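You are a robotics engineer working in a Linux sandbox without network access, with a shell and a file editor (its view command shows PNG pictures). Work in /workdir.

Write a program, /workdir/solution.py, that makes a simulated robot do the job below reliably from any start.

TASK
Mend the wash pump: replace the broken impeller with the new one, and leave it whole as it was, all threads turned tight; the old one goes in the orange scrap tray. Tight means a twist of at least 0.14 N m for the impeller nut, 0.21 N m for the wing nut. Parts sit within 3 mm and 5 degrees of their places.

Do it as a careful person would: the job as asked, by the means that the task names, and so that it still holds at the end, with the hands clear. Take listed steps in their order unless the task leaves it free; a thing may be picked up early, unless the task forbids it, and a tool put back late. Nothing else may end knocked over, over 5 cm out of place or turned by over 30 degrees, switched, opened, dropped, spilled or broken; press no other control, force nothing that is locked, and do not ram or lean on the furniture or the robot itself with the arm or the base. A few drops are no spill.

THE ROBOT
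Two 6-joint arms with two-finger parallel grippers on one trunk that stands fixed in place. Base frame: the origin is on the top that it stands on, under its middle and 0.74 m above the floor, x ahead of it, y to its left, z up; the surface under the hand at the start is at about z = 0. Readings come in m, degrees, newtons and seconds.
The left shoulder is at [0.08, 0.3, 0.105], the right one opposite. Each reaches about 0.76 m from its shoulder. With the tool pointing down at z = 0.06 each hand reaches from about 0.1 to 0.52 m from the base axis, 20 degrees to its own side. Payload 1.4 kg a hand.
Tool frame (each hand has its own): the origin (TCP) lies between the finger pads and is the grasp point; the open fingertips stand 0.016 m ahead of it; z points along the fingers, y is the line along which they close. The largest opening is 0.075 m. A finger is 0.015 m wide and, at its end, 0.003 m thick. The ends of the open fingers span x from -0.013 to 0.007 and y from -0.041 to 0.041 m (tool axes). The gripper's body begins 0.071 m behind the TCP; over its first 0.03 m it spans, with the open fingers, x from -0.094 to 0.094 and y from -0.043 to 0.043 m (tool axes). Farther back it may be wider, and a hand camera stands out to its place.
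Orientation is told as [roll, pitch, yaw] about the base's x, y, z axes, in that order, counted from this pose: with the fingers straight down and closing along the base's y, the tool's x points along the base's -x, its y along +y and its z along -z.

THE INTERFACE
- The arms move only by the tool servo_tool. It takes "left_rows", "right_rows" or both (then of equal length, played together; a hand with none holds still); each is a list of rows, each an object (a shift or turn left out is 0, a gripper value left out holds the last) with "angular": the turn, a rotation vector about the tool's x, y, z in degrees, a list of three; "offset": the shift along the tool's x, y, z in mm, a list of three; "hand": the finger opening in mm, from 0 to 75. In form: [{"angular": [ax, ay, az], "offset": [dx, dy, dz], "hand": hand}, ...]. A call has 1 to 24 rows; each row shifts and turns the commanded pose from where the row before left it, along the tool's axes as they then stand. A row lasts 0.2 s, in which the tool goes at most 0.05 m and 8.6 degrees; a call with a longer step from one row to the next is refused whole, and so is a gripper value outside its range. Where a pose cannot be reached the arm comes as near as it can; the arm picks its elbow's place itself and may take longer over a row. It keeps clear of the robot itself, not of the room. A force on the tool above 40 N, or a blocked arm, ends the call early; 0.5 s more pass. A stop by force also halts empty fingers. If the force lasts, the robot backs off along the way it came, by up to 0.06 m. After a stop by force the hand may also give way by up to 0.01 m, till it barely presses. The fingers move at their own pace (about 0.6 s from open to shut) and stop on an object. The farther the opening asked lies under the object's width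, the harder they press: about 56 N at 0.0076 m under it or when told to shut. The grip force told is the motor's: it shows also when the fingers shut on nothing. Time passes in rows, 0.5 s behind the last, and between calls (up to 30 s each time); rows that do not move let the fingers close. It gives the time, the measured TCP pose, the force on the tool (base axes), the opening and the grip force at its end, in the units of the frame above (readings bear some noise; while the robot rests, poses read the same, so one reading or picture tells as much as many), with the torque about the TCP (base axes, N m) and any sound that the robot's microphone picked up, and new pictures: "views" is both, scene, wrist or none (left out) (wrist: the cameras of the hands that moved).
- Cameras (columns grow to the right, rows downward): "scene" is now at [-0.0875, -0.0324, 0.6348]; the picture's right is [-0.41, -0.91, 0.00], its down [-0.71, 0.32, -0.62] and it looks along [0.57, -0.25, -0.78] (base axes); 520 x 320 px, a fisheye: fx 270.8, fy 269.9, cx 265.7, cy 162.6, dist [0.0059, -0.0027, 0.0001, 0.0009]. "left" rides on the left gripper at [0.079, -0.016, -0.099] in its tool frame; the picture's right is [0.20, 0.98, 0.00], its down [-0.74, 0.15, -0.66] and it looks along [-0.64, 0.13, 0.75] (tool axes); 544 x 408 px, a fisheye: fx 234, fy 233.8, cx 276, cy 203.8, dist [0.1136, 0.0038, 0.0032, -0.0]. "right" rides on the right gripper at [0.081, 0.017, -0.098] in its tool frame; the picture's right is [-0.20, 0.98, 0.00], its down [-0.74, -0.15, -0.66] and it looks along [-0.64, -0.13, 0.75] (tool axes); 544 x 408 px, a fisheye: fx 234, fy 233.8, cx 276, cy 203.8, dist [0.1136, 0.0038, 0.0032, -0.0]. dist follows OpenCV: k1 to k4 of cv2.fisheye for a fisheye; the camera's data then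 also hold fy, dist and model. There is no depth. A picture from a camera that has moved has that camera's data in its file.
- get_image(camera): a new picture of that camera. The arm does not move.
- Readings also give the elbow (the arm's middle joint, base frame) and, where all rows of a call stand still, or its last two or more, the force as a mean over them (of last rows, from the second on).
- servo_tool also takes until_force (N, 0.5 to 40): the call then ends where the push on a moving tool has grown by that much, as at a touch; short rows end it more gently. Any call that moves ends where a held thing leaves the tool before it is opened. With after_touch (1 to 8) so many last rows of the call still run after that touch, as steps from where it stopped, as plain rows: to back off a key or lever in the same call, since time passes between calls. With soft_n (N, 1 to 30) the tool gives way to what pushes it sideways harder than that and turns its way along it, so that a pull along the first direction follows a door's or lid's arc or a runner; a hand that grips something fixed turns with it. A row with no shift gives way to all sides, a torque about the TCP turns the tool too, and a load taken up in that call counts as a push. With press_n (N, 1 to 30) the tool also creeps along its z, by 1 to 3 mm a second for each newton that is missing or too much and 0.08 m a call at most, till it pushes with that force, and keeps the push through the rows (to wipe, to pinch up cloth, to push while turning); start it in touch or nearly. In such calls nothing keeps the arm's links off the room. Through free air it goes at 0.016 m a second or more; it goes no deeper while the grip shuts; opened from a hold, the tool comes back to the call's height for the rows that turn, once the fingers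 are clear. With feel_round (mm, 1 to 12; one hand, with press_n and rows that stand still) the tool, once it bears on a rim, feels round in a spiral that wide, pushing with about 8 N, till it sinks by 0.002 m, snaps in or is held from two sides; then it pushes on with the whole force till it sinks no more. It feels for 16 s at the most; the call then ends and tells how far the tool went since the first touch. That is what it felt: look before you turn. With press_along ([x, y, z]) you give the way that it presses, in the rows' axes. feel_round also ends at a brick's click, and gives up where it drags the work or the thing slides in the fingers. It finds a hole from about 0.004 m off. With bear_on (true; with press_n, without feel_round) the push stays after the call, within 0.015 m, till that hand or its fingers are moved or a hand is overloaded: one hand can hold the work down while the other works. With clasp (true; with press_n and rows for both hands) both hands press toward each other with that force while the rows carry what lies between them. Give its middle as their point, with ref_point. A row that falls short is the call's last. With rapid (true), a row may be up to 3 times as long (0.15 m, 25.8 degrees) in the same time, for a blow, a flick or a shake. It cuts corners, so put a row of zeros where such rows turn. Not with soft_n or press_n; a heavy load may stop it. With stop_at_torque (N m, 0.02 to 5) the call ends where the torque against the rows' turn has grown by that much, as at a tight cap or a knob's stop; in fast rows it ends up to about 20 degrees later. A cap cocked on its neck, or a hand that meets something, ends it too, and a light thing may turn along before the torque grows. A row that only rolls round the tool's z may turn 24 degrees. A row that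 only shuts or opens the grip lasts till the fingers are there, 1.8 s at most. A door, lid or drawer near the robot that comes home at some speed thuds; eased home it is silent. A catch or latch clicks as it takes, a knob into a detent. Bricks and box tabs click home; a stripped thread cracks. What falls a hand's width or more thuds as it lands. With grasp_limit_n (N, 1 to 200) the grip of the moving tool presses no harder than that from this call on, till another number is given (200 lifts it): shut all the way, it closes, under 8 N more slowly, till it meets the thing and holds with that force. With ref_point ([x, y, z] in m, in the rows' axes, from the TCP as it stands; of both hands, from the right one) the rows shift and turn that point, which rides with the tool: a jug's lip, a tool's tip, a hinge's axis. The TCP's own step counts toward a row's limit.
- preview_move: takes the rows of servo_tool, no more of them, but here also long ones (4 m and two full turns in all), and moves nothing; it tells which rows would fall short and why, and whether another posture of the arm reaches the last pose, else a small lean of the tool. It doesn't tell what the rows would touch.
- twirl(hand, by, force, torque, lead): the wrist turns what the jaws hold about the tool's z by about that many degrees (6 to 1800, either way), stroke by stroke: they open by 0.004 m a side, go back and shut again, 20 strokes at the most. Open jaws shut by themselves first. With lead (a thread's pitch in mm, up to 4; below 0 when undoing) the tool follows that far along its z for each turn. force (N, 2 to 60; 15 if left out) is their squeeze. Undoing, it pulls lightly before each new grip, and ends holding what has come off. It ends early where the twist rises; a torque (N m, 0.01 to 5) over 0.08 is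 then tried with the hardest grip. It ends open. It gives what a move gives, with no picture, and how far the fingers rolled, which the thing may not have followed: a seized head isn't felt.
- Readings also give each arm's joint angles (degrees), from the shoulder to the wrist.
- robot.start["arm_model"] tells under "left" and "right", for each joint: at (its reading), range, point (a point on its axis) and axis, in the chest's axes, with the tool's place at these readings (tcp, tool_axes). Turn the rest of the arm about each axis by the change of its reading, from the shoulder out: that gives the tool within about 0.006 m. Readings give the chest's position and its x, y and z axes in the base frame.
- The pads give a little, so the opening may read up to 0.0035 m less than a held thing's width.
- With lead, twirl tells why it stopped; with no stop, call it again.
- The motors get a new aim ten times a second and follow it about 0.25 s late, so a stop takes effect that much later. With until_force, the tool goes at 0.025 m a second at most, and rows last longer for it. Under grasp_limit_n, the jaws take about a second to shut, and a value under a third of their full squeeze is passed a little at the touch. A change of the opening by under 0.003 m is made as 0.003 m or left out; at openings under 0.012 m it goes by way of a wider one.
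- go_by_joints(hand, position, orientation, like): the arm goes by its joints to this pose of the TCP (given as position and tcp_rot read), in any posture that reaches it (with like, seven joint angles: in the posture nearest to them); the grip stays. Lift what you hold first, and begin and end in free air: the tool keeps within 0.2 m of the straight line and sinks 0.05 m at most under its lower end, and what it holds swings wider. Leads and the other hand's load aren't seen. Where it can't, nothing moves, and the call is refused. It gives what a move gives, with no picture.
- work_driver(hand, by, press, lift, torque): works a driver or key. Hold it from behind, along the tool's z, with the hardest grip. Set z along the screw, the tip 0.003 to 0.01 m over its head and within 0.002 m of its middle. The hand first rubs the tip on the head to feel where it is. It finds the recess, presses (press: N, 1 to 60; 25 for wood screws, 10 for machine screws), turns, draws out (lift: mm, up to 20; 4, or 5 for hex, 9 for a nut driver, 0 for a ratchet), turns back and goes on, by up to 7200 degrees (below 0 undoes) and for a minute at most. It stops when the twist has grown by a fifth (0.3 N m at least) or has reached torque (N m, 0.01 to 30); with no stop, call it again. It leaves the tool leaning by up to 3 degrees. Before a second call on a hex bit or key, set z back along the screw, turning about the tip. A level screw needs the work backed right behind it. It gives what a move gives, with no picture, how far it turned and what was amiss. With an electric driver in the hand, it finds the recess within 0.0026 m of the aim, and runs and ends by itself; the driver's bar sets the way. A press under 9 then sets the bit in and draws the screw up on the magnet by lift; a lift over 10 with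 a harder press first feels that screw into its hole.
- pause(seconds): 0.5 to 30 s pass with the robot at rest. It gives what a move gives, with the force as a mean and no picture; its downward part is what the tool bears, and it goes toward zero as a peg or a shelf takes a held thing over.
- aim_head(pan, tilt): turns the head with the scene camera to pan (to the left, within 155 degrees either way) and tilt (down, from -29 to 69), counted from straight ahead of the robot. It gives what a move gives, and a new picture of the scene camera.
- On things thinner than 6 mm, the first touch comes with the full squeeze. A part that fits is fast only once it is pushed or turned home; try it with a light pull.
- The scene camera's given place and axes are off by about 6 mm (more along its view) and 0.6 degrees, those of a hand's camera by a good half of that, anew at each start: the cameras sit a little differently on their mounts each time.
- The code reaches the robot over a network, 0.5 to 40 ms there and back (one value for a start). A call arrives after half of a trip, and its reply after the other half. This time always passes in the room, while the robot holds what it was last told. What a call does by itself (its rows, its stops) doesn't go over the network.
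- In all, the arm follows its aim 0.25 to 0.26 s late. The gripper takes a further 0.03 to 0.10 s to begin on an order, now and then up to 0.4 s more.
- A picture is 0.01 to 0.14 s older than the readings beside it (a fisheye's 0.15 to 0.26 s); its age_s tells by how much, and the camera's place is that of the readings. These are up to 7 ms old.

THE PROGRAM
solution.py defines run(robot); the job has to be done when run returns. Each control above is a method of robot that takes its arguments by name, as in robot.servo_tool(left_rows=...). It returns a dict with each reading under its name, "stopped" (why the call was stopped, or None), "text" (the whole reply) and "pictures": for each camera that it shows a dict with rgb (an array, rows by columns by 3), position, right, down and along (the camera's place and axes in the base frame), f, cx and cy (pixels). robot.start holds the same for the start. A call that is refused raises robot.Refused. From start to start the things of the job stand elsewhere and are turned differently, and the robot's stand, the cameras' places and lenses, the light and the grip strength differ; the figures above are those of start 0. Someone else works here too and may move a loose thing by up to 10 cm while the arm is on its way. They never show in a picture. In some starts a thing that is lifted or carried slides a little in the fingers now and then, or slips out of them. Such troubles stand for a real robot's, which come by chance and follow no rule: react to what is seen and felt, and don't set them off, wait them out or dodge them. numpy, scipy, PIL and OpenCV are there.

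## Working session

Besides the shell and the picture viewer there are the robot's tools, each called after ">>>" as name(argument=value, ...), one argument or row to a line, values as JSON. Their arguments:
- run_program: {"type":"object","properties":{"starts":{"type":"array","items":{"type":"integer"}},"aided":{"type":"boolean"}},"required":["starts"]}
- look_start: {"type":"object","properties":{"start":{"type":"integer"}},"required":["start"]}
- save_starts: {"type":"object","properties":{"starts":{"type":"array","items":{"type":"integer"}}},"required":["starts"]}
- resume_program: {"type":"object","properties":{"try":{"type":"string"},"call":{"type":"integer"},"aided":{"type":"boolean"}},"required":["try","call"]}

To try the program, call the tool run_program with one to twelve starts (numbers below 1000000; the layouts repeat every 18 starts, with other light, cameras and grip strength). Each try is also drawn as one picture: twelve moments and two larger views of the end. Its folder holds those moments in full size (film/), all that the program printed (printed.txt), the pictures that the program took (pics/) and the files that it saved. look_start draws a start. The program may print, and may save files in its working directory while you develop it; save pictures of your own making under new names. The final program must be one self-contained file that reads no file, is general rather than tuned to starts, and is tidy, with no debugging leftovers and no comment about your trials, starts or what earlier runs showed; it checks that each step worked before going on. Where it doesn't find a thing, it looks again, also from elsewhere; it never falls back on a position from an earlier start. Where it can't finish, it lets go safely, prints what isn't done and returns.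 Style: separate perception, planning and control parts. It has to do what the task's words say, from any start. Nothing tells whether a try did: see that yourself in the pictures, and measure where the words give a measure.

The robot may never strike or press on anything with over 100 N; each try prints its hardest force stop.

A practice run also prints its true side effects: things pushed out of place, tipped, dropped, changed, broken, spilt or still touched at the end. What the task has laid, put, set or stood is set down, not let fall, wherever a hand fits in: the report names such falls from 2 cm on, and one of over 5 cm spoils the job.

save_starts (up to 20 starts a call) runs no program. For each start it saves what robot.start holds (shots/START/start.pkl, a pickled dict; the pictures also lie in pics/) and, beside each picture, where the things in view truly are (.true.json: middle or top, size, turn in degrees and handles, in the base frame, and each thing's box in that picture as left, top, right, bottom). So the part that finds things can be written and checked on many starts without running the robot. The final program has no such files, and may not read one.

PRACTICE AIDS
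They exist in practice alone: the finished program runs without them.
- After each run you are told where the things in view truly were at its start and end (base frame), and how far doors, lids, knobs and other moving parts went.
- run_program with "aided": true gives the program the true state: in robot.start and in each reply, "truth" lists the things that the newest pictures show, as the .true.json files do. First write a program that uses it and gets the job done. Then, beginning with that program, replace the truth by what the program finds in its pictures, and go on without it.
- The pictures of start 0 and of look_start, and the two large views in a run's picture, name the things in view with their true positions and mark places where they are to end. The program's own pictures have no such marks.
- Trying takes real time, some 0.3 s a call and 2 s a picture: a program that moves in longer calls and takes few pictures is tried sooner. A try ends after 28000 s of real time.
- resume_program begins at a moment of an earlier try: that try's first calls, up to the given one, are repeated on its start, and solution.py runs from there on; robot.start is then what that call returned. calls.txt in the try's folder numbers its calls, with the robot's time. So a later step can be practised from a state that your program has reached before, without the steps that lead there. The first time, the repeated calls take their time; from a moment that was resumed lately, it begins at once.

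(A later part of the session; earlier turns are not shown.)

```bash
cd /workdir; ls; wc -l src/*; for s in 5 12 2 7; do echo "== $s"; grep -E "INJECTED|TROUBLE|RESULT|salvage|search@" runs/030_start$s/trace.txt | cut -c1-200 | head -70; done
```

```text
__pycache__
dev
kin.py
mk.sh
montage.py
pics
runs
shots
solution.py
src
start0
v
   130 src/a_geometry.py
   137 src/b_shapes.py
   150 src/c_parts.py
   195 src/d_vision.py
   231 src/e_belief.py
   332 src/f_world.py
   275 src/g_planning.py
   226 src/h_hand.py
   138 src/i_lookout.py
   157 src/j_nuts.py
   258 src/k_mechanic.py
   102 src/l_job.py
  2331 total
== 5
   search@5 motor ok [0.64] at [267.2  56.3   8. ] yaw 0.5 tilt 0.0 5.6s 
   search@5 scrap tray ok [0.65, 0.58, 0.55] at [ 261.  -254.3    7.7] yaw 0.7 tilt 2.3 3.0s | true [ 250. -260.    8.] yaw -90.0 tilt 0
   search@5 new impeller ok [0.82, 0.82, 0.82] at [ 265.2 -138.1    8.2] yaw 0.0 tilt 0.6 1.2s | true [ 254. -142.    8.] yaw -99.0 tilt 0
!!!!!! INJECTED DROP wing nut [321.6  82.9 175.5]
!!!!!! TROUBLE <run_path>.Trouble: the wing nut has slipped out of the fingers
   search@128 wing nut NO [] [] [] [] [] [] at [325.6  78.9 157.3] yaw -133.1 tilt 5.7 27.0s 
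   search@131 wing nut ok TOPPLED [] [] [0.58] [] [] [] at [443.6  45.1   7.3] yaw 69.6 tilt 87.8 27.2s | true [451.  42.  -5.] yaw -109.0 tilt 90
   search@134 wing nut NO TOPPLED [] [] [] at [443.6  45.1   7.3] yaw 69.6 tilt 87.8 4.7s 
   search@137 wing nut NO TOPPLED [] [] [] at [443.6  45.1   7.3] yaw 69.6 tilt 87.8 5.0s 
   search@140 wing nut ok TOPPLED [] [] [] [] [0.58] [] at [443.3  46.1   6.9] yaw 76.3 tilt 85.6 25.7s | true [451.  42.  -5.] yaw -109.0 tilt 90
   search@143 wing nut NO TOPPLED [] [] [] at [443.3  46.1   6.9] yaw 76.3 tilt 85.6 5.2s 
   search@146 wing nut NO TOPPLED [] [] [] at [443.3  46.1   6.9] yaw 76.3 tilt 85.6 5.3s 
   search@149 wing nut NO [] [] [] [] [] [] at [443.3  46.1   6.9] yaw 76.3 tilt 85.6 25.5s 
   search@154 wing nut NO [] [] [] at [443.3  46.1   6.9] yaw 76.3 tilt 85.6 16.4s 
   search@159 wing nut NO [] [] [] at [443.3  46.1   6.9] yaw 76.3 tilt 85.6 16.0s 
   search@162 wing nut NO [] [] [] [] [] [] at [443.3  46.1   6.9] yaw 76.3 tilt 85.6 25.3s 
   search@167 wing nut NO [] [] [] at [443.3  46.1   6.9] yaw 76.3 tilt 85.6 16.2s 
   search@170 wing nut ok TOPPLED [] [0.47, 0.44] [] at [ 329.3 -454.8   15.2] yaw -3.2 tilt 86.6 16.7s | true [226.   1. 110.] yaw -90.0 tilt 0
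   search@173 wing nut NO TOPPLED [] [] [] at [ 329.3 -454.8   15.2] yaw -3.2 tilt 86.6 5.1s 
   search@176 wing nut NO TOPPLED [] [] [] at [ 329.3 -454.8   15.2] yaw -3.2 tilt 86.6 0.3s 
   search@181 wing nut NO TOPPLED [] [] [] at [ 329.3 -454.8   15.2] yaw -3.2 tilt 86.6 15.7s 
   search@186 wing nut NO TOPPLED [] [] [] at [ 329.3 -454.8   15.2] yaw -3.2 tilt 86.6 15.1s 
   search@191 wing nut NO TOPPLED [] [] [] at [ 329.3 -454.8   15.2] yaw -3.2 tilt 86.6 17.7s 
   search@194 wing nut NO TOPPLED [] [] [] at [ 329.3 -454.8   15.2] yaw -3.2 tilt 86.6 15.9s 
   search@199 wing nut NO TOPPLED [] [] [] at [ 329.3 -454.8   15.2] yaw -3.2 tilt 86.6 16.2s 
   search@202 wing nut NO TOPPLED [] [] [] at [ 329.3 -454.8   15.2] yaw -3.2 tilt 86.6 15.7s 
!!!!!! TROUBLE <run_path>.Trouble: the wing nut cannot be found
   search@206 wing nut ok TOPPLED [] [0.58] [] at [ 239.1 -523.    16.5] yaw -89.0 tilt 94.7 16.5s | true [226.   1. 110.] yaw -90.0 tilt 0
   search@209 wing nut ok TOPPLED [] [0.44] [] at [ 243.  -503.1   14.8] yaw 62.6 tilt 90.8 5.3s | true [226.   1. 110.] yaw -90.0 tilt 0
   search@212 wing nut NO TOPPLED [] [] [] at [ 239.1 -523.    16.5] yaw -89.0 tilt 94.7 0.3s 
   search@215 wing nut ok TOPPLED [] [0.47] [0.46] at [ 264.1 -492.8   15.1] yaw 112.4 tilt 89.6 15.8s | true [226.   1. 110.] yaw -90.0 tilt 0
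   search@218 wing nut ok TOPPLED [] [] [0.45] at [ 240.  -509.1   17.2] yaw 83.7 tilt 95.9 5.8s | true [226.   1. 110.] yaw -90.0 tilt 0
   search@221 wing nut NO TOPPLED [] [] [] at [ 264.1 -492.8   15.1] yaw 112.4 tilt 89.6 0.3s 
   search@224 wing nut ok TOPPLED [] [0.46] [] at [ 350.8 -464.7   14.5] yaw -149.0 tilt 89.7 16.1s | true [226.   1. 110.] yaw -90.0 tilt 0
   search@227 wing nut NO TOPPLED [] [] [] at [ 350.8 -464.7   14.5] yaw -149.0 tilt 89.7 5.7s 
   search@230 wing nut NO TOPPLED [] [] [] at [ 350.8 -464.7   14.5] yaw -149.0 tilt 89.7 0.3s 
   search@233 wing nut NO TOPPLED [] [] [] at [ 350.8 -464.7   14.5] yaw -149.0 tilt 89.7 16.2s 
   search@236 wing nut ok TOPPLED [] [0.49] [0.48] at [ 240.4 -543.7   15.6] yaw 105.2 tilt 90.2 14.8s | true [226.   1. 110.] yaw -90.0 tilt 0
   search@239 wing nut NO TOPPLED [] [] [] at [ 240.4 -543.7   15.6] yaw 105.2 tilt 90.2 5.1s 
   search@242 wing nut NO TOPPLED [] [] [] at [ 240.4 -543.7   15.6] yaw 105.2 tilt 90.2 0.5s 
   search@245 wing nut ok TOPPLED [] [0.52] [] at [ 325.8 -456.6   16. ] yaw 6.9 tilt 90.7 14.9s | true [226.   1. 110.] yaw -90.0 tilt 0
   search@248 wing nut ok TOPPLED [] [] [0.45] at [ 352.1 -443.6   16.7] yaw -46.9 tilt 91.3 4.8s | true [226.   1. 110.] yaw -90.0 tilt 0
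   search@251 wing nut NO TOPPLED [] [] [] at [ 325.8 -456.6   16. ] yaw 6.9 tilt 90.7 0.3s 
   search@254 wing nut ok [0.44] [] [] at [ 257.5 -487.1    8.1] yaw -2.7 tilt 6.9 14.8s | true [226.   1. 110.] yaw -90.0 tilt 0
   search@257 wing nut NO [] [] [] at [ 257.5 -487.1    8.1] yaw -2.7 tilt 6.9 5.1s 
   search@260 wing nut NO [] [] [] at [ 257.5 -487.1    8.1] yaw -2.7 tilt 6.9 0.5s 
   search@263 wing nut ok TOPPLED [] [0.59] [] at [443.2  47.8   7.1] yaw 69.2 tilt 90.8 15.2s | true [451.  42.  -5.] yaw -109.0 tilt 90
   search@269 wing nut NO TOPPLED [] [] [] at [443.2  47.8   7.1] yaw 69.2 tilt 90.8 4.0s 
   search@272 wing nut NO TOPPLED [] [] [] at [443.2  47.8   7.1] yaw 69.2 tilt 90.8 5.2s 
   search@278 wing nut ok [0.46] [] [] at [208.7 -10.8   8.1] yaw 3.5 tilt 4.7 14.9s | true [226.   1. 110.] yaw -90.0 tilt 0 offseat [-94. -49.   0.]
   search@281 wing nut NO [] [] [] [] [] [] at [208.7 -10.8   8.1] yaw 3.5 tilt 4.7 10.6s 
   search@284 wing nut NO [] [] [] [] [] [] at [208.7 -10.8   8.1] yaw 3.5 tilt 4.7 10.5s 
   search@289 wing nut ok TOPPLED [] [] [0.62] [] [] [] at [452.7  58.7   7.6] yaw -14.6 tilt 87.9 22.7s | true [451.  42.  -5.] yaw -109.0 tilt 90
   search@292 wing nut ok TOPPLED [] [0.62] [] at [444.5  47.2   7.8] yaw 69.0 tilt 87.6 4.2s | true [451.  42.  -5.] yaw -109.0 tilt 90
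   salvage wing nut: left yaw -141 (part 69) lean 10 after 74 1.1s
   search@313 wing nut ok TOPPLED [] [] [0.5] at [312.7 303.4  16. ] yaw -122.5 tilt 96.4 16.1s | true [301. 307.   3.] yaw 61.0 tilt 90
   search@316 wing nut ok TOPPLED [] [] [0.54] at [312.7 305.2  16.5] yaw -118.2 tilt 92.3 3.1s | true [301. 307.   3.] yaw 61.0 tilt 90
   salvage wing nut: left yaw -28 (part -118) lean -26 after 28 1.3s
   search@336 wing nut ok [0.72] [] [0.45] at [304.4 311.5   7.9] yaw -5.7 tilt 0.5 15.8s | true [301. 309.   8.] yaw 174.0 tilt 0
   search@339 wing nut ok [0.75] [] [] at [305.3 312.    7.4] yaw -6.1 tilt 1.2 2.5s | true [301. 309.   8.] yaw 174.0 tilt 0
RESULT wing nut ok calls 125-361
!!!!!! INJECTED DROP wing nut [337.8 216.5 177.1]
!!!!!! TROUBLE <run_path>.Trouble: the wing nut has slipped out of the fingers
   search@433 wing nut ok TOPPLED [] [0.73, 0.5, 0.49] [0.66, 0.5] at [348.4 237.3  15.5] yaw 113.2 tilt 87.8 14.6s | true [356. 238.   3.] yaw -66.0 tilt 90
   search@436 wing nut ok TOPPLED [] [0.65] [0.65] at [348.4 236.6  15.6] yaw 112.7 tilt 87.7 2.7s | true [356. 238.   3.] yaw -66.0 tilt 90
   salvage wing nut: left yaw 23 (part 113) lean 18 after 32 1.1s
   search@456 wing nut ok [0.72] [] [] at [294.8 305.1   8.2] yaw 71.9 tilt 0.1 16.1s | true [293. 302.   8.] yaw -107.0 tilt 0
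   search@459 wing nut ok [0.71] [] [] at [295.9 305.3   6.8] yaw 71.0 tilt 0.9 2.4s | true [293. 302.   8.] yaw -107.0 tilt 0
RESULT wing nut ok calls 430-480
!!!!!! INJECTED DROP wing nut [223.4   4.6 181.4]
== 12
   search@5 motor ok [0.62, 0.62] at [268.1 -97.7   8. ] yaw 0.2 tilt 0.0 5.6s | true [ 260. -100.    8.] yaw -90.0 tilt 0
   search@5 scrap tray ok [0.61, 0.6, 0.52] at [ 224.  -395.4    7.8] yaw 82.2 tilt 2.2 3.6s | true [ 217. -398.    8.] yaw -97.0 tilt 0
   search@5 new impeller ok [0.84, 0.83, 0.83] at [ 189.9 -237.     8.2] yaw 0.0 tilt 2.0 1.2s | true [ 180. -237.    8.] yaw -119.0 tilt 0
!!!!!! INJECTED DROP wing nut [ 330.5 -133.5  177.1]
!!!!!! TROUBLE <run_path>.Trouble: the wing nut has slipped out of the fingers
   search@132 wing nut ok TOPPLED [] [] [0.85, 0.59] [] [0.53] [] at [ 378.9 -104.3   14.9] yaw 164.6 tilt 88.1 27.7s | true [378. -97.   3.] yaw -16.0 tilt 90
   search@135 wing nut ok TOPPLED [0.45] [] [0.79] [] [0.77, 0.46, 0.45] [] at [ 378.7 -104.3   15.2] yaw 166.9 tilt 88.7 13.8s | true [378. -97.   3.] yaw -16.0 tilt 90
   salvage wing nut: left yaw 47 (part 167) lean 18 after 43 1.4s
   search@157 wing nut ok TOPPLED [0.44] [0.45] [0.62] at [254.6 146.6  16.2] yaw 86.4 tilt 89.5 15.7s | true [265. 147.   3.] yaw -92.0 tilt 90
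   search@160 wing nut ok TOPPLED [] [0.61, 0.49] [0.63, 0.51] at [255.3 145.7  16.4] yaw 91.2 tilt 88.1 3.5s | true [265. 147.   3.] yaw -92.0 tilt 90
   salvage wing nut: left yaw 1 (part 91) lean 26 after 24 1.3s
   search@178 wing nut ok [0.71] [] [] at [250.2 158.3   8.4] yaw 123.2 tilt 1.0 16.3s | true [250. 160.   8.] yaw -58.0 tilt 0
   search@181 wing nut ok [0.78] [0.48] [] at [251.4 158.5   8.5] yaw 122.7 tilt 1.6 2.3s | true [250. 160.   8.] yaw -58.0 tilt 0
RESULT wing nut ok calls 129-203
!!!!!! INJECTED DROP wing nut [252.8 -79.9 180.1]
!!!!!! TROUBLE <run_path>.Trouble: the wing nut has slipped out of the fingers
   search@285 wing nut NO [] [] [] [] [] [] at [255.1 -78.2 159.2] yaw -37.0 tilt 3.7 27.7s 
   search@288 wing nut NO [] [] [] [] [] [] at [255.1 -78.2 159.2] yaw -37.0 tilt 3.7 26.5s 
   search@291 wing nut NO [] [] [] [] [] [] at [255.1 -78.2 159.2] yaw -37.0 tilt 3.7 28.0s 
   search@294 wing nut NO [] [] [] [] [] [] at [255.1 -78.2 159.2] yaw -37.0 tilt 3.7 23.6s 
   search@297 wing nut NO [] [] [] [] [] [] at [255.1 -78.2 159.2] yaw -37.0 tilt 3.7 23.8s 
   search@302 wing nut NO [] [] [] at [255.1 -78.2 159.2] yaw -37.0 tilt 3.7 14.6s 
   search@305 wing nut NO [] [] [] at [255.1 -78.2 159.2] yaw -37.0 tilt 3.7 17.1s 
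   search@310 wing nut NO [] [] [] at [255.1 -78.2 159.2] yaw -37.0 tilt 3.7 15.2s 
   search@313 wing nut NO [] [] [] at [255.1 -78.2 159.2] yaw -37.0 tilt 3.7 15.1s 
   search@318 wing nut NO [] [] [] at [255.1 -78.2 159.2] yaw -37.0 tilt 3.7 14.5s 
   search@321 wing nut NO [] [] [] at [255.1 -78.2 159.2] yaw -37.0 tilt 3.7 17.0s 
   search@326 wing nut ok TOPPLED [] [] [0.57] at [ 328.5 -571.8    8.8] yaw 89.0 tilt 93.8 16.1s | true [ 226. -149.  110.] yaw -90.0 tilt 0
   search@329 wing nut NO TOPPLED [] [] [] at [ 328.5 -571.8    8.8] yaw 89.0 tilt 93.8 5.3s 
   search@332 wing nut ok TOPPLED [] [0.52] [] at [ 360.3 -587.4   16.5] yaw -77.3 tilt 91.9 4.8s | true [ 226. -149.  110.] yaw -90.0 tilt 0
   search@335 wing nut ok TOPPLED [] [0.51] [0.49] at [ 343.2 -620.9   15.8] yaw 2.4 tilt 91.6 16.4s | true [ 226. -149.  110.] yaw -90.0 tilt 0
   search@338 wing nut NO TOPPLED [] [] [] at [ 343.2 -620.9   15.8] yaw 2.4 tilt 91.6 4.7s 
   search@341 wing nut NO TOPPLED [] [] [] at [ 343.2 -620.9   15.8] yaw 2.4 tilt 91.6 0.3s 
   search@346 wing nut NO TOPPLED [] [] [] at [ 343.2 -620.9   15.8] yaw 2.4 tilt 91.6 14.2s 
   search@349 wing nut NO TOPPLED [] [] [] at [ 343.2 -620.9   15.8] yaw 2.4 tilt 91.6 16.3s 
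!!!!!! TROUBLE <run_path>.Trouble: the wing nut cannot be found
   search@355 wing nut NO TOPPLED [] [] [] at [ 343.2 -620.9   15.8] yaw 2.4 tilt 91.6 15.9s 
   search@358 wing nut ok TOPPLED [] [] [0.47] at [ 350.4 -618.    15. ] yaw -58.4 tilt 88.2 15.6s | true [ 226. -149.  110.] yaw -90.0 tilt 0
   search@361 wing nut ok TOPPLED [] [] [0.44] at [ 383.9 -610.9   15.8] yaw -78.9 tilt 93.6 5.1s | true [ 226. -149.  110.] yaw -90.0 tilt 0
   search@364 wing nut NO TOPPLED [] [] [] at [ 350.4 -618.    15. ] yaw -58.4 tilt 88.2 0.3s 
   search@367 wing nut ok TOPPLED [] [] [0.46] at [ 396.3 -713.4   13.7] yaw -76.9 tilt 88.1 14.7s | true [ 226. -149.  110.] yaw -90.0 tilt 0
   search@370 wing nut NO TOPPLED [] [] [] at [ 396.3 -713.4   13.7] yaw -76.9 tilt 88.1 2.4s 
   search@373 wing nut NO TOPPLED [] [] [] at [ 396.3 -713.4   13.7] yaw -76.9 tilt 88.1 0.8s 
   search@376 wing nut ok TOPPLED [] [] [0.48, 0.47] at [ 267.1 -627.8   16.5] yaw 73.3 tilt 95.7 15.0s | true [ 226. -149.  110.] yaw -90.0 tilt 0
   search@379 wing nut ok TOPPLED [] [] [0.48] at [ 270.3 -650.4   17.2] yaw 9.1 tilt 90.0 5.1s | true [ 226. -149.  110.] yaw -90.0 tilt 0
   search@382 wing nut NO TOPPLED [] [] [] at [ 267.1 -627.8   16.5] yaw 73.3 tilt 95.7 1.8s 
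   search@385 wing nut ok TOPPLED [] [] [0.6] at [ 328.8 -569.9    9. ] yaw 86.8 tilt 93.4 13.3s | true [ 226. -149.  110.] yaw -90.0 tilt 0
   search@388 wing nut NO TOPPLED [] [] [] at [ 328.8 -569.9    9. ] yaw 86.8 tilt 93.4 4.5s 
   search@391 wing nut NO TOPPLED [] [] [] at [ 328.8 -569.9    9. ] yaw 86.8 tilt 93.4 4.1s 
   search@394 wing nut NO TOPPLED [] [] [] at [ 328.8 -569.9    9. ] yaw 86.8 tilt 93.4 15.1s 
   search@397 wing nut NO TOPPLED [] [] [] at [ 328.8 -569.9    9. ] yaw 86.8 tilt 93.4 14.0s 
   search@400 wing nut NO [] [] [] [] [] [] at [ 328.8 -569.9    9. ] yaw 86.8 tilt 93.4 24.0s 
   search@403 wing nut NO [] [] [] [] [] [] at [ 328.8 -569.9    9. ] yaw 86.8 tilt 93.4 23.1s 
   search@408 wing nut NO [] [] [] at [ 328.8 -569.9    9. ] yaw 86.8 tilt 93.4 15.5s 
   search@411 wing nut NO [] [] [] at [ 328.8 -569.9    9. ] yaw 86.8 tilt 93.4 14.2s 
   search@414 wing nut NO [] [] [] at [ 328.8 -569.9    9. ] yaw 86.8 tilt 93.4 15.2s 
   search@417 wing nut NO [] [] [] at [ 328.8 -569.9    9. ] yaw 86.8 tilt 93.4 14.2s 
   search@420 wing nut NO [] [] [] at [ 328.8 -569.9    9. ] yaw 86.8 tilt 93.4 14.8s 
   search@423 wing nut NO [] [] [] at [ 328.8 -569.9    9. ] yaw 86.8 tilt 93.4 13.6s 
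!!!!!! TROUBLE <run_path>.Trouble: the wing nut cannot be found
   search@429 wing nut ok TOPPLED [] [0.53, 0.45] [0.5] at [ 239.  -682.5   14.9] yaw 88.2 tilt 92.0 14.7s | true [ 226. -149.  110.] yaw -90.0 tilt 0
   search@432 wing nut ok TOPPLED [] [0.49] [0.45] at [ 256.3 -705.1   18. ] yaw -75.6 tilt 101.2 4.8s | true [ 226. -149.  110.] yaw -90.0 tilt 0
   search@435 wing nut NO TOPPLED [] [] [] at [ 239.  -682.5   14.9] yaw 88.2 tilt 92.0 0.3s 
   search@438 wing nut NO TOPPLED [] [] [] at [ 239.  -682.5   14.9] yaw 88.2 tilt 92.0 14.0s 
   search@441 wing nut ok TOPPLED [] [0.49] [] at [ 338.6 -619.8   14.9] yaw 102.5 tilt 86.8 14.3s | true [ 226. -149.  110.] yaw -90.0 tilt 0
   search@444 wing nut NO TOPPLED [] [] [] at [ 338.6 -619.8   14.9] yaw 102.5 tilt 86.8 4.7s 
   search@447 wing nut NO TOPPLED [] [] [] at [ 338.6 -619.8   14.9] yaw 102.5 tilt 86.8 0.3s 
   search@450 wing nut ok TOPPLED [] [0.48] [0.49] at [ 273.4 -620.4   15.4] yaw 10.9 tilt 88.1 14.3s | true [ 226. -149.  110.] yaw -90.0 tilt 0
   search@453 wing nut NO TOPPLED [] [] [] at [ 273.4 -620.4   15.4] yaw 10.9 tilt 88.1 4.7s 
   search@456 wing nut NO TOPPLED [] [] [] at [ 273.4 -620.4   15.4] yaw 10.9 tilt 88.1 0.6s 
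== 2
   search@5 motor ok [0.63, 0.63] at [259.3  -8.6   8. ] yaw -0.3 tilt 0.0 5.4s 
   search@5 scrap tray ok [0.72, 0.71, 0.7] at [ 250.2 -320.2    7.7] yaw -0.2 tilt 1.6 4.0s | true [ 250. -310.    8.] yaw -90.0 tilt 0
   search@5 new impeller ok [0.78, 0.77] at [ 289.9 -166.6    8.4] yaw -0.0 tilt 1.0 1.4s | true [ 289. -155.    8.] yaw 44.0 tilt 0
!!!!!! INJECTED DROP wing nut [317.6  14.8 160.7]
!!!!!! TROUBLE <run_path>.Trouble: the wing nut has slipped out of the fingers
   search@132 wing nut ok TOPPLED [] [] [0.58] [] [] [] at [428.3 -64.7   7.6] yaw 59.9 tilt 87.7 26.7s | true [436. -67.  -5.] yaw 64.0 tilt 90
   search@135 wing nut ok TOPPLED [] [0.82] [0.61] at [428.1 -64.7   9. ] yaw 63.1 tilt 90.8 4.7s | true [436. -67.  -5.] yaw 64.0 tilt 90
   salvage wing nut: right yaw -237 (part 63) lean -10 after 50 1.3s
   search@154 wing nut ok TOPPLED [] [0.76, 0.45] [0.72] at [ 367.  -214.    17.8] yaw -29.5 tilt 93.4 14.8s | true [ 365. -223.    3.] yaw -29.0 tilt 90
   search@157 wing nut ok TOPPLED [] [0.73, 0.51] [0.75] at [ 368.6 -212.3   15.8] yaw -30.7 tilt 95.7 2.9s | true [ 365. -223.    3.] yaw -29.0 tilt 90
   salvage wing nut: right yaw 59 (part -31) lean -26 after 32 1.3s
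   search@177 wing nut ok [0.84] [0.46] [0.52] at [ 367.2 -229.9    7.9] yaw 2.0 tilt 0.6 15.3s | true [ 370. -229.    8.] yaw 3.0 tilt 0
   search@180 wing nut ok [0.73] [0.44] [] at [ 367.4 -228.6    6.9] yaw -177.4 tilt 1.4 2.2s | true [ 370. -229.    8.] yaw 3.0 tilt 0
RESULT wing nut ok calls 129-201
!!!!!! INJECTED DROP wing nut [268.3  84.8 180.9]
!!!!!! TROUBLE <run_path>.Trouble: the wing nut has slipped out of the fingers
   search@276 wing nut ok [0.79] [] [0.5] [0.6] [0.44] [] at [276.9  93.7   8. ] yaw 9.7 tilt 0.8 27.9s | true [276.  94.   8.] yaw 11.0 tilt 0
   search@279 wing nut ok [0.76] [] [0.48, 0.45] [] [0.46, 0.44] [] at [276.8  94.    8. ] yaw -170.2 tilt 1.0 13.5s | true [276.  94.   8.] yaw 11.0 tilt 0
   salvage wing nut: None 1.3s
!!!!!! TROUBLE <run_path>.Trouble: neither hand can take the wing nut and bring it on
   search@283 wing nut ok [0.71] [] [0.47, 0.46, 0.45] [0.62] [0.49, 0.45] [] at [276.5  91.4   7. ] yaw -0.1 tilt 11.3 29.1s | true [276.  94.   8.] yaw 11.0 tilt 0
   search@286 wing nut ok [0.75] [] [0.51] [] [0.49, 0.47, 0.44] [] at [276.9  93.7   7.9] yaw 9.3 tilt 2.3 12.4s | true [276.  94.   8.] yaw 11.0 tilt 0
   salvage wing nut: None 1.2s
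!!!!!! TROUBLE <run_path>.Trouble: neither hand can take the wing nut and bring it on
   search@290 wing nut ok [0.73] [] [0.5, 0.47, 0.45] [0.59] [0.51, 0.49] [] at [276.6  91.2   7.2] yaw -179.5 tilt 11.9 26.7s | true [276.  94.   8.] yaw 11.0 tilt 0
   search@293 wing nut ok [0.75] [] [0.45] [] [0.5] [] at [276.9  93.9   8. ] yaw 10.6 tilt 0.7 13.2s | true [276.  94.   8.] yaw 11.0 tilt 0
   salvage wing nut: None 1.4s
!!!!!! TROUBLE <run_path>.Trouble: neither hand can take the wing nut and bring it on
RESULT wing nut FAILED calls 273-294
!!!!!! INJECTED DROP wing nut [ 335.3 -182.2  179.4]
!!!!!! TROUBLE <run_path>.Trouble: the wing nut has slipped out of the fingers
   search@375 wing nut ok [0.79] [0.48] [0.46, 0.45] at [ 332.7 -192.2    7.5] yaw 30.7 tilt 0.8 17.7s | true [ 337. -193.    8.] yaw 31.0 tilt 0
   search@378 wing nut ok [0.77] [0.45] [0.45] at [ 333.1 -192.7    8.2] yaw 32.1 tilt 0.6 2.1s | true [ 337. -193.    8.] yaw 31.0 tilt 0
RESULT wing nut ok calls 372-400
!!!!!! INJECTED DROP housing [299.4 155.2 196.8]
!!!!!! TROUBLE <run_path>.Trouble: the housing has slipped out of the fingers
   search@441 housing ok [0.85] at [301.6 156.9   7.1] yaw -0.8 tilt 0.2 2.1s | true [293. 157.   8.] yaw -90.0 tilt 0
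   search@444 housing ok [0.88] at [301.6 157.    7.3] yaw -0.8 tilt 0.1 0.7s | true [293. 157.   8.] yaw -90.0 tilt 0
!!!!!! TROUBLE <run_path>.Trouble: something is in the way of the housing
RESULT housing ok calls 438-474
!!!!!! INJECTED DROP guide ring [306.8  62.6 177. ]
!!!!!! TROUBLE <run_path>.Trouble: the guide ring has slipped out of the fingers
   search@515 guide ring ok [0.76] [] at [460.8  20.6  -1.8] yaw 4.1 tilt 0.6 0.6s | true [459.  25.   0.] yaw -98.0 tilt 0
   search@518 guide ring ok [0.9] at [460.2  21.5   0.7] yaw 4.1 tilt 0.1 0.1s | true [459.  25.   0.] yaw -98.0 tilt 0
RESULT guide ring ok calls 512-540
!!!!!! INJECTED DROP guide ring [346.  202.7 175.2]
!!!!!! TROUBLE <run_path>.Trouble: the guide ring has slipped out of the fingers
   search@557 guide ring NO [] at [349.5 203.6 132.4] yaw 92.2 tilt 2.3 0.5s 
   search@560 guide ring NO [] at [349.5 203.6 132.4] yaw 92.2 tilt 2.3 0.5s 
   search@563 guide ring NO [] at [349.5 203.6 132.4] yaw 92.2 tilt 2.3 0.5s 
   search@566 guide ring NO [] at [349.5 203.6 132.4] yaw 92.2 tilt 2.3 1.9s 
   search@567 guide ring NO [] at [349.5 203.6 132.4] yaw 92.2 tilt 2.3 1.8s 
   search@568 guide ring NO [] at [349.5 203.6 132.4] yaw 92.2 tilt 2.3 2.0s 
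   search@571 guide ring NO [] at [349.5 203.6 132.4] yaw 92.2 tilt 2.3 0.5s 
   search@574 guide ring NO [] [] at [349.5 203.6 132.4] yaw 92.2 tilt 2.3 0.6s 
   search@577 guide ring NO [] at [349.5 203.6 132.4] yaw 92.2 tilt 2.3 0.4s 
   search@580 guide ring NO [] [] at [349.5 203.6 132.4] yaw 92.2 tilt 2.3 0.7s 
   search@583 guide ring NO [] at [349.5 203.6 132.4] yaw 92.2 tilt 2.3 0.4s 
   search@586 guide ring NO [] at [349.5 203.6 132.4] yaw 92.2 tilt 2.3 0.4s 
   search@591 guide ring NO [] [] at [349.5 203.6 132.4] yaw 92.2 tilt 2.3 0.6s 
   search@594 guide ring NO [] [] at [349.5 203.6 132.4] yaw 92.2 tilt 2.3 0.5s 
   search@597 guide ring NO [] at [349.5 203.6 132.4] yaw 92.2 tilt 2.3 0.4s 
   search@600 guide ring NO [] at [349.5 203.6 132.4] yaw 92.2 tilt 2.3 0.4s 
   search@603 guide ring NO [] at [349.5 203.6 132.4] yaw 92.2 tilt 2.3 0.4s 
   search@606 guide ring NO [] at [349.5 203.6 132.4] yaw 92.2 tilt 2.3 0.4s 
!!!!!! TROUBLE <run_path>.Trouble: the guide ring cannot be found
   search@612 guide ring NO [] at [349.5 203.6 132.4] yaw 92.2 tilt 2.3 0.5s 
   search@615 guide ring NO [] at [349.5 203.6 132.4] yaw 92.2 tilt 2.3 0.5s 
   search@618 guide ring NO [] at [349.5 203.6 132.4] yaw 92.2 tilt 2.3 0.4s 
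   search@621 guide ring NO [] at [349.5 203.6 132.4] yaw 92.2 tilt 2.3 1.8s 
== 7
   search@5 motor ok [0.66] at [258.5   5.8   8. ] yaw 0.1 tilt 0.0 5.3s 
   search@5 scrap tray ok [0.76, 0.74, 0.61] at [ 249.9 -305.9    7.6] yaw 180.0 tilt 2.4 4.0s | true [ 250. -310.    8.] yaw -90.0 tilt 0
   search@5 new impeller ok [0.83, 0.83] at [ 245.6 -209.8    7.7] yaw 0.0 tilt 1.3 1.4s | true [ 244. -212.    8.] yaw -5.0 tilt 0
!!!!!! INJECTED DROP wing nut [344.1 -66.7 175.4]
!!!!!! TROUBLE <run_path>.Trouble: the wing nut has slipped out of the fingers
   search@130 wing nut ok [0.76] [] [0.45, 0.45] [] [0.48] [] at [347.8 -76.4   8.7] yaw 98.7 tilt 1.5 25.8s | true [346. -76.   8.] yaw 100.0 tilt 0
   search@133 wing nut ok [0.79] [] [0.49, 0.46] [] [0.48] [] at [346.9 -75.4   7.9] yaw 98.9 tilt 1.3 13.6s | true [346. -76.   8.] yaw 100.0 tilt 0
RESULT wing nut ok calls 127-154
!!!!!! INJECTED DROP wing nut [278.1 105.3 177. ]
!!!!!! TROUBLE <run_path>.Trouble: the wing nut has slipped out of the fingers
   search@227 wing nut ok TOPPLED [] [] [0.59, 0.46] [] [0.77] [] at [308.4 112.2  16.5] yaw -21.9 tilt 87.2 27.5s | true [304. 103.   3.] yaw 159.0 tilt 90
   search@230 wing nut ok TOPPLED [] [] [0.76] [] [0.79] [] at [307.2 113.2  19.3] yaw -21.1 tilt 93.5 13.6s | true [304. 103.   3.] yaw 159.0 tilt 90
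   salvage wing nut: left yaw 69 (part -21) lean 18 after 73 1.3s
   search@250 wing nut ok TOPPLED [] [0.56] [0.65, 0.44] at [308.6 236.3  16.7] yaw -161.4 tilt 94.7 16.1s | true [306. 247.   3.] yaw 18.0 tilt 90
   search@253 wing nut ok TOPPLED [] [0.44] [0.67] at [307.5 236.2  17.2] yaw -161.8 tilt 89.7 2.7s | true [306. 247.   3.] yaw 18.0 tilt 90
   salvage wing nut: left yaw -72 (part -162) lean -26 after 26 1.2s
!!!!!! TROUBLE <run_path>.Trouble: the wing nut has slipped out of the fingers
   search@271 wing nut ok [0.78] [0.51, 0.45] [0.45, 0.44] at [295.6 235.8   8.5] yaw 80.2 tilt 0.4 17.5s | true [296. 236.   8.] yaw 80.0 tilt 0
   search@274 wing nut ok [0.82] [0.45] [] at [295.9 235.7   8.3] yaw 80.2 tilt 0.3 2.0s | true [296. 236.   8.] yaw 80.0 tilt 0
RESULT wing nut ok calls 224-296
!!!!!! INJECTED DROP wing nut [262.2 -83.9 176.2]
!!!!!! TROUBLE <run_path>.Trouble: the wing nut has slipped out of the fingers
   search@376 wing nut ok [0.68] [] [0.49, 0.46] [] [0.47, 0.45] [] at [268.8 -95.1   8.3] yaw 124.2 tilt 0.5 27.5s | true [269. -96.   8.] yaw 124.0 tilt 0
   search@379 wing nut ok [0.75] [] [0.46] [] [0.46, 0.46] [] at [268.9 -95.2   8.2] yaw 122.9 tilt 0.6 13.1s | true [269. -96.   8.] yaw 124.0 tilt 0
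RESULT wing nut ok calls 373-399
!!!!!! INJECTED DROP housing [240.5 177.2 190.3]
!!!!!! TROUBLE <run_path>.Trouble: the housing has slipped out of the fingers
   search@439 housing ok [0.84] at [244.5 171.4   7.1] yaw -0.4 tilt 0.2 2.1s | true [238. 172.   8.] yaw -90.0 tilt 0
   search@442 housing ok [0.85] at [244.1 171.7   7.2] yaw -0.0 tilt 0.3 0.8s | true [238. 172.   8.] yaw -90.0 tilt 0
RESULT housing ok calls 436-463
!!!!!! INJECTED DROP guide ring [306.6  87.5 171.9]
!!!!!! TROUBLE <run_path>.Trouble: the guide ring has slipped out of the fingers
   search@501 guide ring NO [] [] at [313.2  74.4 132.8] yaw 34.3 tilt 7.1 0.7s 
   search@504 guide ring NO [] [] at [313.2  74.4 132.8] yaw 34.3 tilt 7.1 0.7s 
   search@507 guide ring NO [] [] at [313.2  74.4 132.8] yaw 34.3 tilt 7.1 0.6s 
   search@510 guide ring NO [] at [313.2  74.4 132.8] yaw 34.3 tilt 7.1 2.1s 
   search@511 guide ring NO [] at [313.2  74.4 132.8] yaw 34.3 tilt 7.1 2.0s 
   search@512 guide ring NO [] at [313.2  74.4 132.8] yaw 34.3 tilt 7.1 2.1s 
   search@515 guide ring NO [] [] at [313.2  74.4 132.8] yaw 34.3 tilt 7.1 0.7s 
   search@518 guide ring NO [] [] at [313.2  74.4 132.8] yaw 34.3 tilt 7.1 0.6s 
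   search@523 guide ring NO [] [] at [313.2  74.4 132.8] yaw 34.3 tilt 7.1 0.7s 
   search@528 guide ring NO [] at [313.2  74.4 132.8] yaw 34.3 tilt 7.1 0.4s 
   search@533 guide ring NO [] [] at [313.2  74.4 132.8] yaw 34.3 tilt 7.1 0.6s 
   search@538 guide ring NO [] at [313.2  74.4 132.8] yaw 34.3 tilt 7.1 0.4s 
   search@543 guide ring NO [] at [313.2  74.4 132.8] yaw 34.3 tilt 7.1 0.4s 
   search@546 guide ring NO [] at [313.2  74.4 132.8] yaw 34.3 tilt 7.1 0.4s 
   search@551 guide ring NO [] at [313.2  74.4 132.8] yaw 34.3 tilt 7.1 0.4s 
   search@554 guide ring NO [] at [313.2  74.4 132.8] yaw 34.3 tilt 7.1 0.4s 
   search@559 guide ring NO [] at [313.2  74.4 132.8] yaw 34.3 tilt 7.1 0.4s 
   search@562 guide ring NO [] at [313.2  74.4 132.8] yaw 34.3 tilt 7.1 0.4s 
!!!!!! TROUBLE <run_path>.Trouble: the guide ring cannot be found
   search@568 guide ring NO [] [] at [313.2  74.4 132.8] yaw 34.3 tilt 7.1 0.7s 
   search@571 guide ring NO [] [] at [313.2  74.4 132.8] yaw 34.3 tilt 7.1 0.7s 
   search@574 guide ring NO [] [] at [313.2  74.4 132.8] yaw 34.3 tilt 7.1 0.6s 
   search@577 guide ring NO [] at [313.2  74.4 132.8] yaw 34.3 tilt 7.1 1.9s 
   search@578 guide ring NO [] at [313.2  74.4 132.8] yaw 34.3 tilt 7.1 1.8s 
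   search@579 guide ring NO [] at [313.2  74.4 132.8] yaw 34.3 tilt 7.1 1.8s 
   search@582 guide ring NO [] [] at [313.2  74.4 132.8] yaw 34.3 tilt 7.1 0.6s 
   search@585 guide ring NO [] [] at [313.2  74.4 132.8] yaw 34.3 tilt 7.1 0.6s 
   search@590 guide ring NO [] [] at [313.2  74.4 132.8] yaw 34.3 tilt 7.1 0.6s 
   search@595 guide ring NO [] at [313.2  74.4 132.8] yaw 34.3 tilt 7.1 0.4s 
   search@600 guide ring NO [] [] at [313.2  74.4 132.8] yaw 34.3 tilt 7.1 0.5s 
   search@605 guide ring NO [] at [313.2  74.4 132.8] yaw 34.3 tilt 7.1 0.5s 
   search@610 guide ring NO [] at [313.2  74.4 132.8] yaw 34.3 tilt 7.1 0.4s 
   search@613 guide ring NO [] at [313.2  74.4 132.8] yaw 34.3 tilt 7.1 0.4s 
   search@618 guide ring NO [] at [313.2  74.4 132.8] yaw 34.3 tilt 7.1 0.4s 
   search@621 guide ring NO [] at [313.2  74.4 132.8] yaw 34.3 tilt 7.1 0.4s 
   search@626 guide ring NO [] at [313.2  74.4 132.8] yaw 34.3 tilt 7.1 0.4s 
   search@629 guide ring NO [] at [313.2  74.4 132.8] yaw 34.3 tilt 7.1 0.4s 
!!!!!! TROUBLE <run_path>.Trouble: the guide ring cannot be found
```

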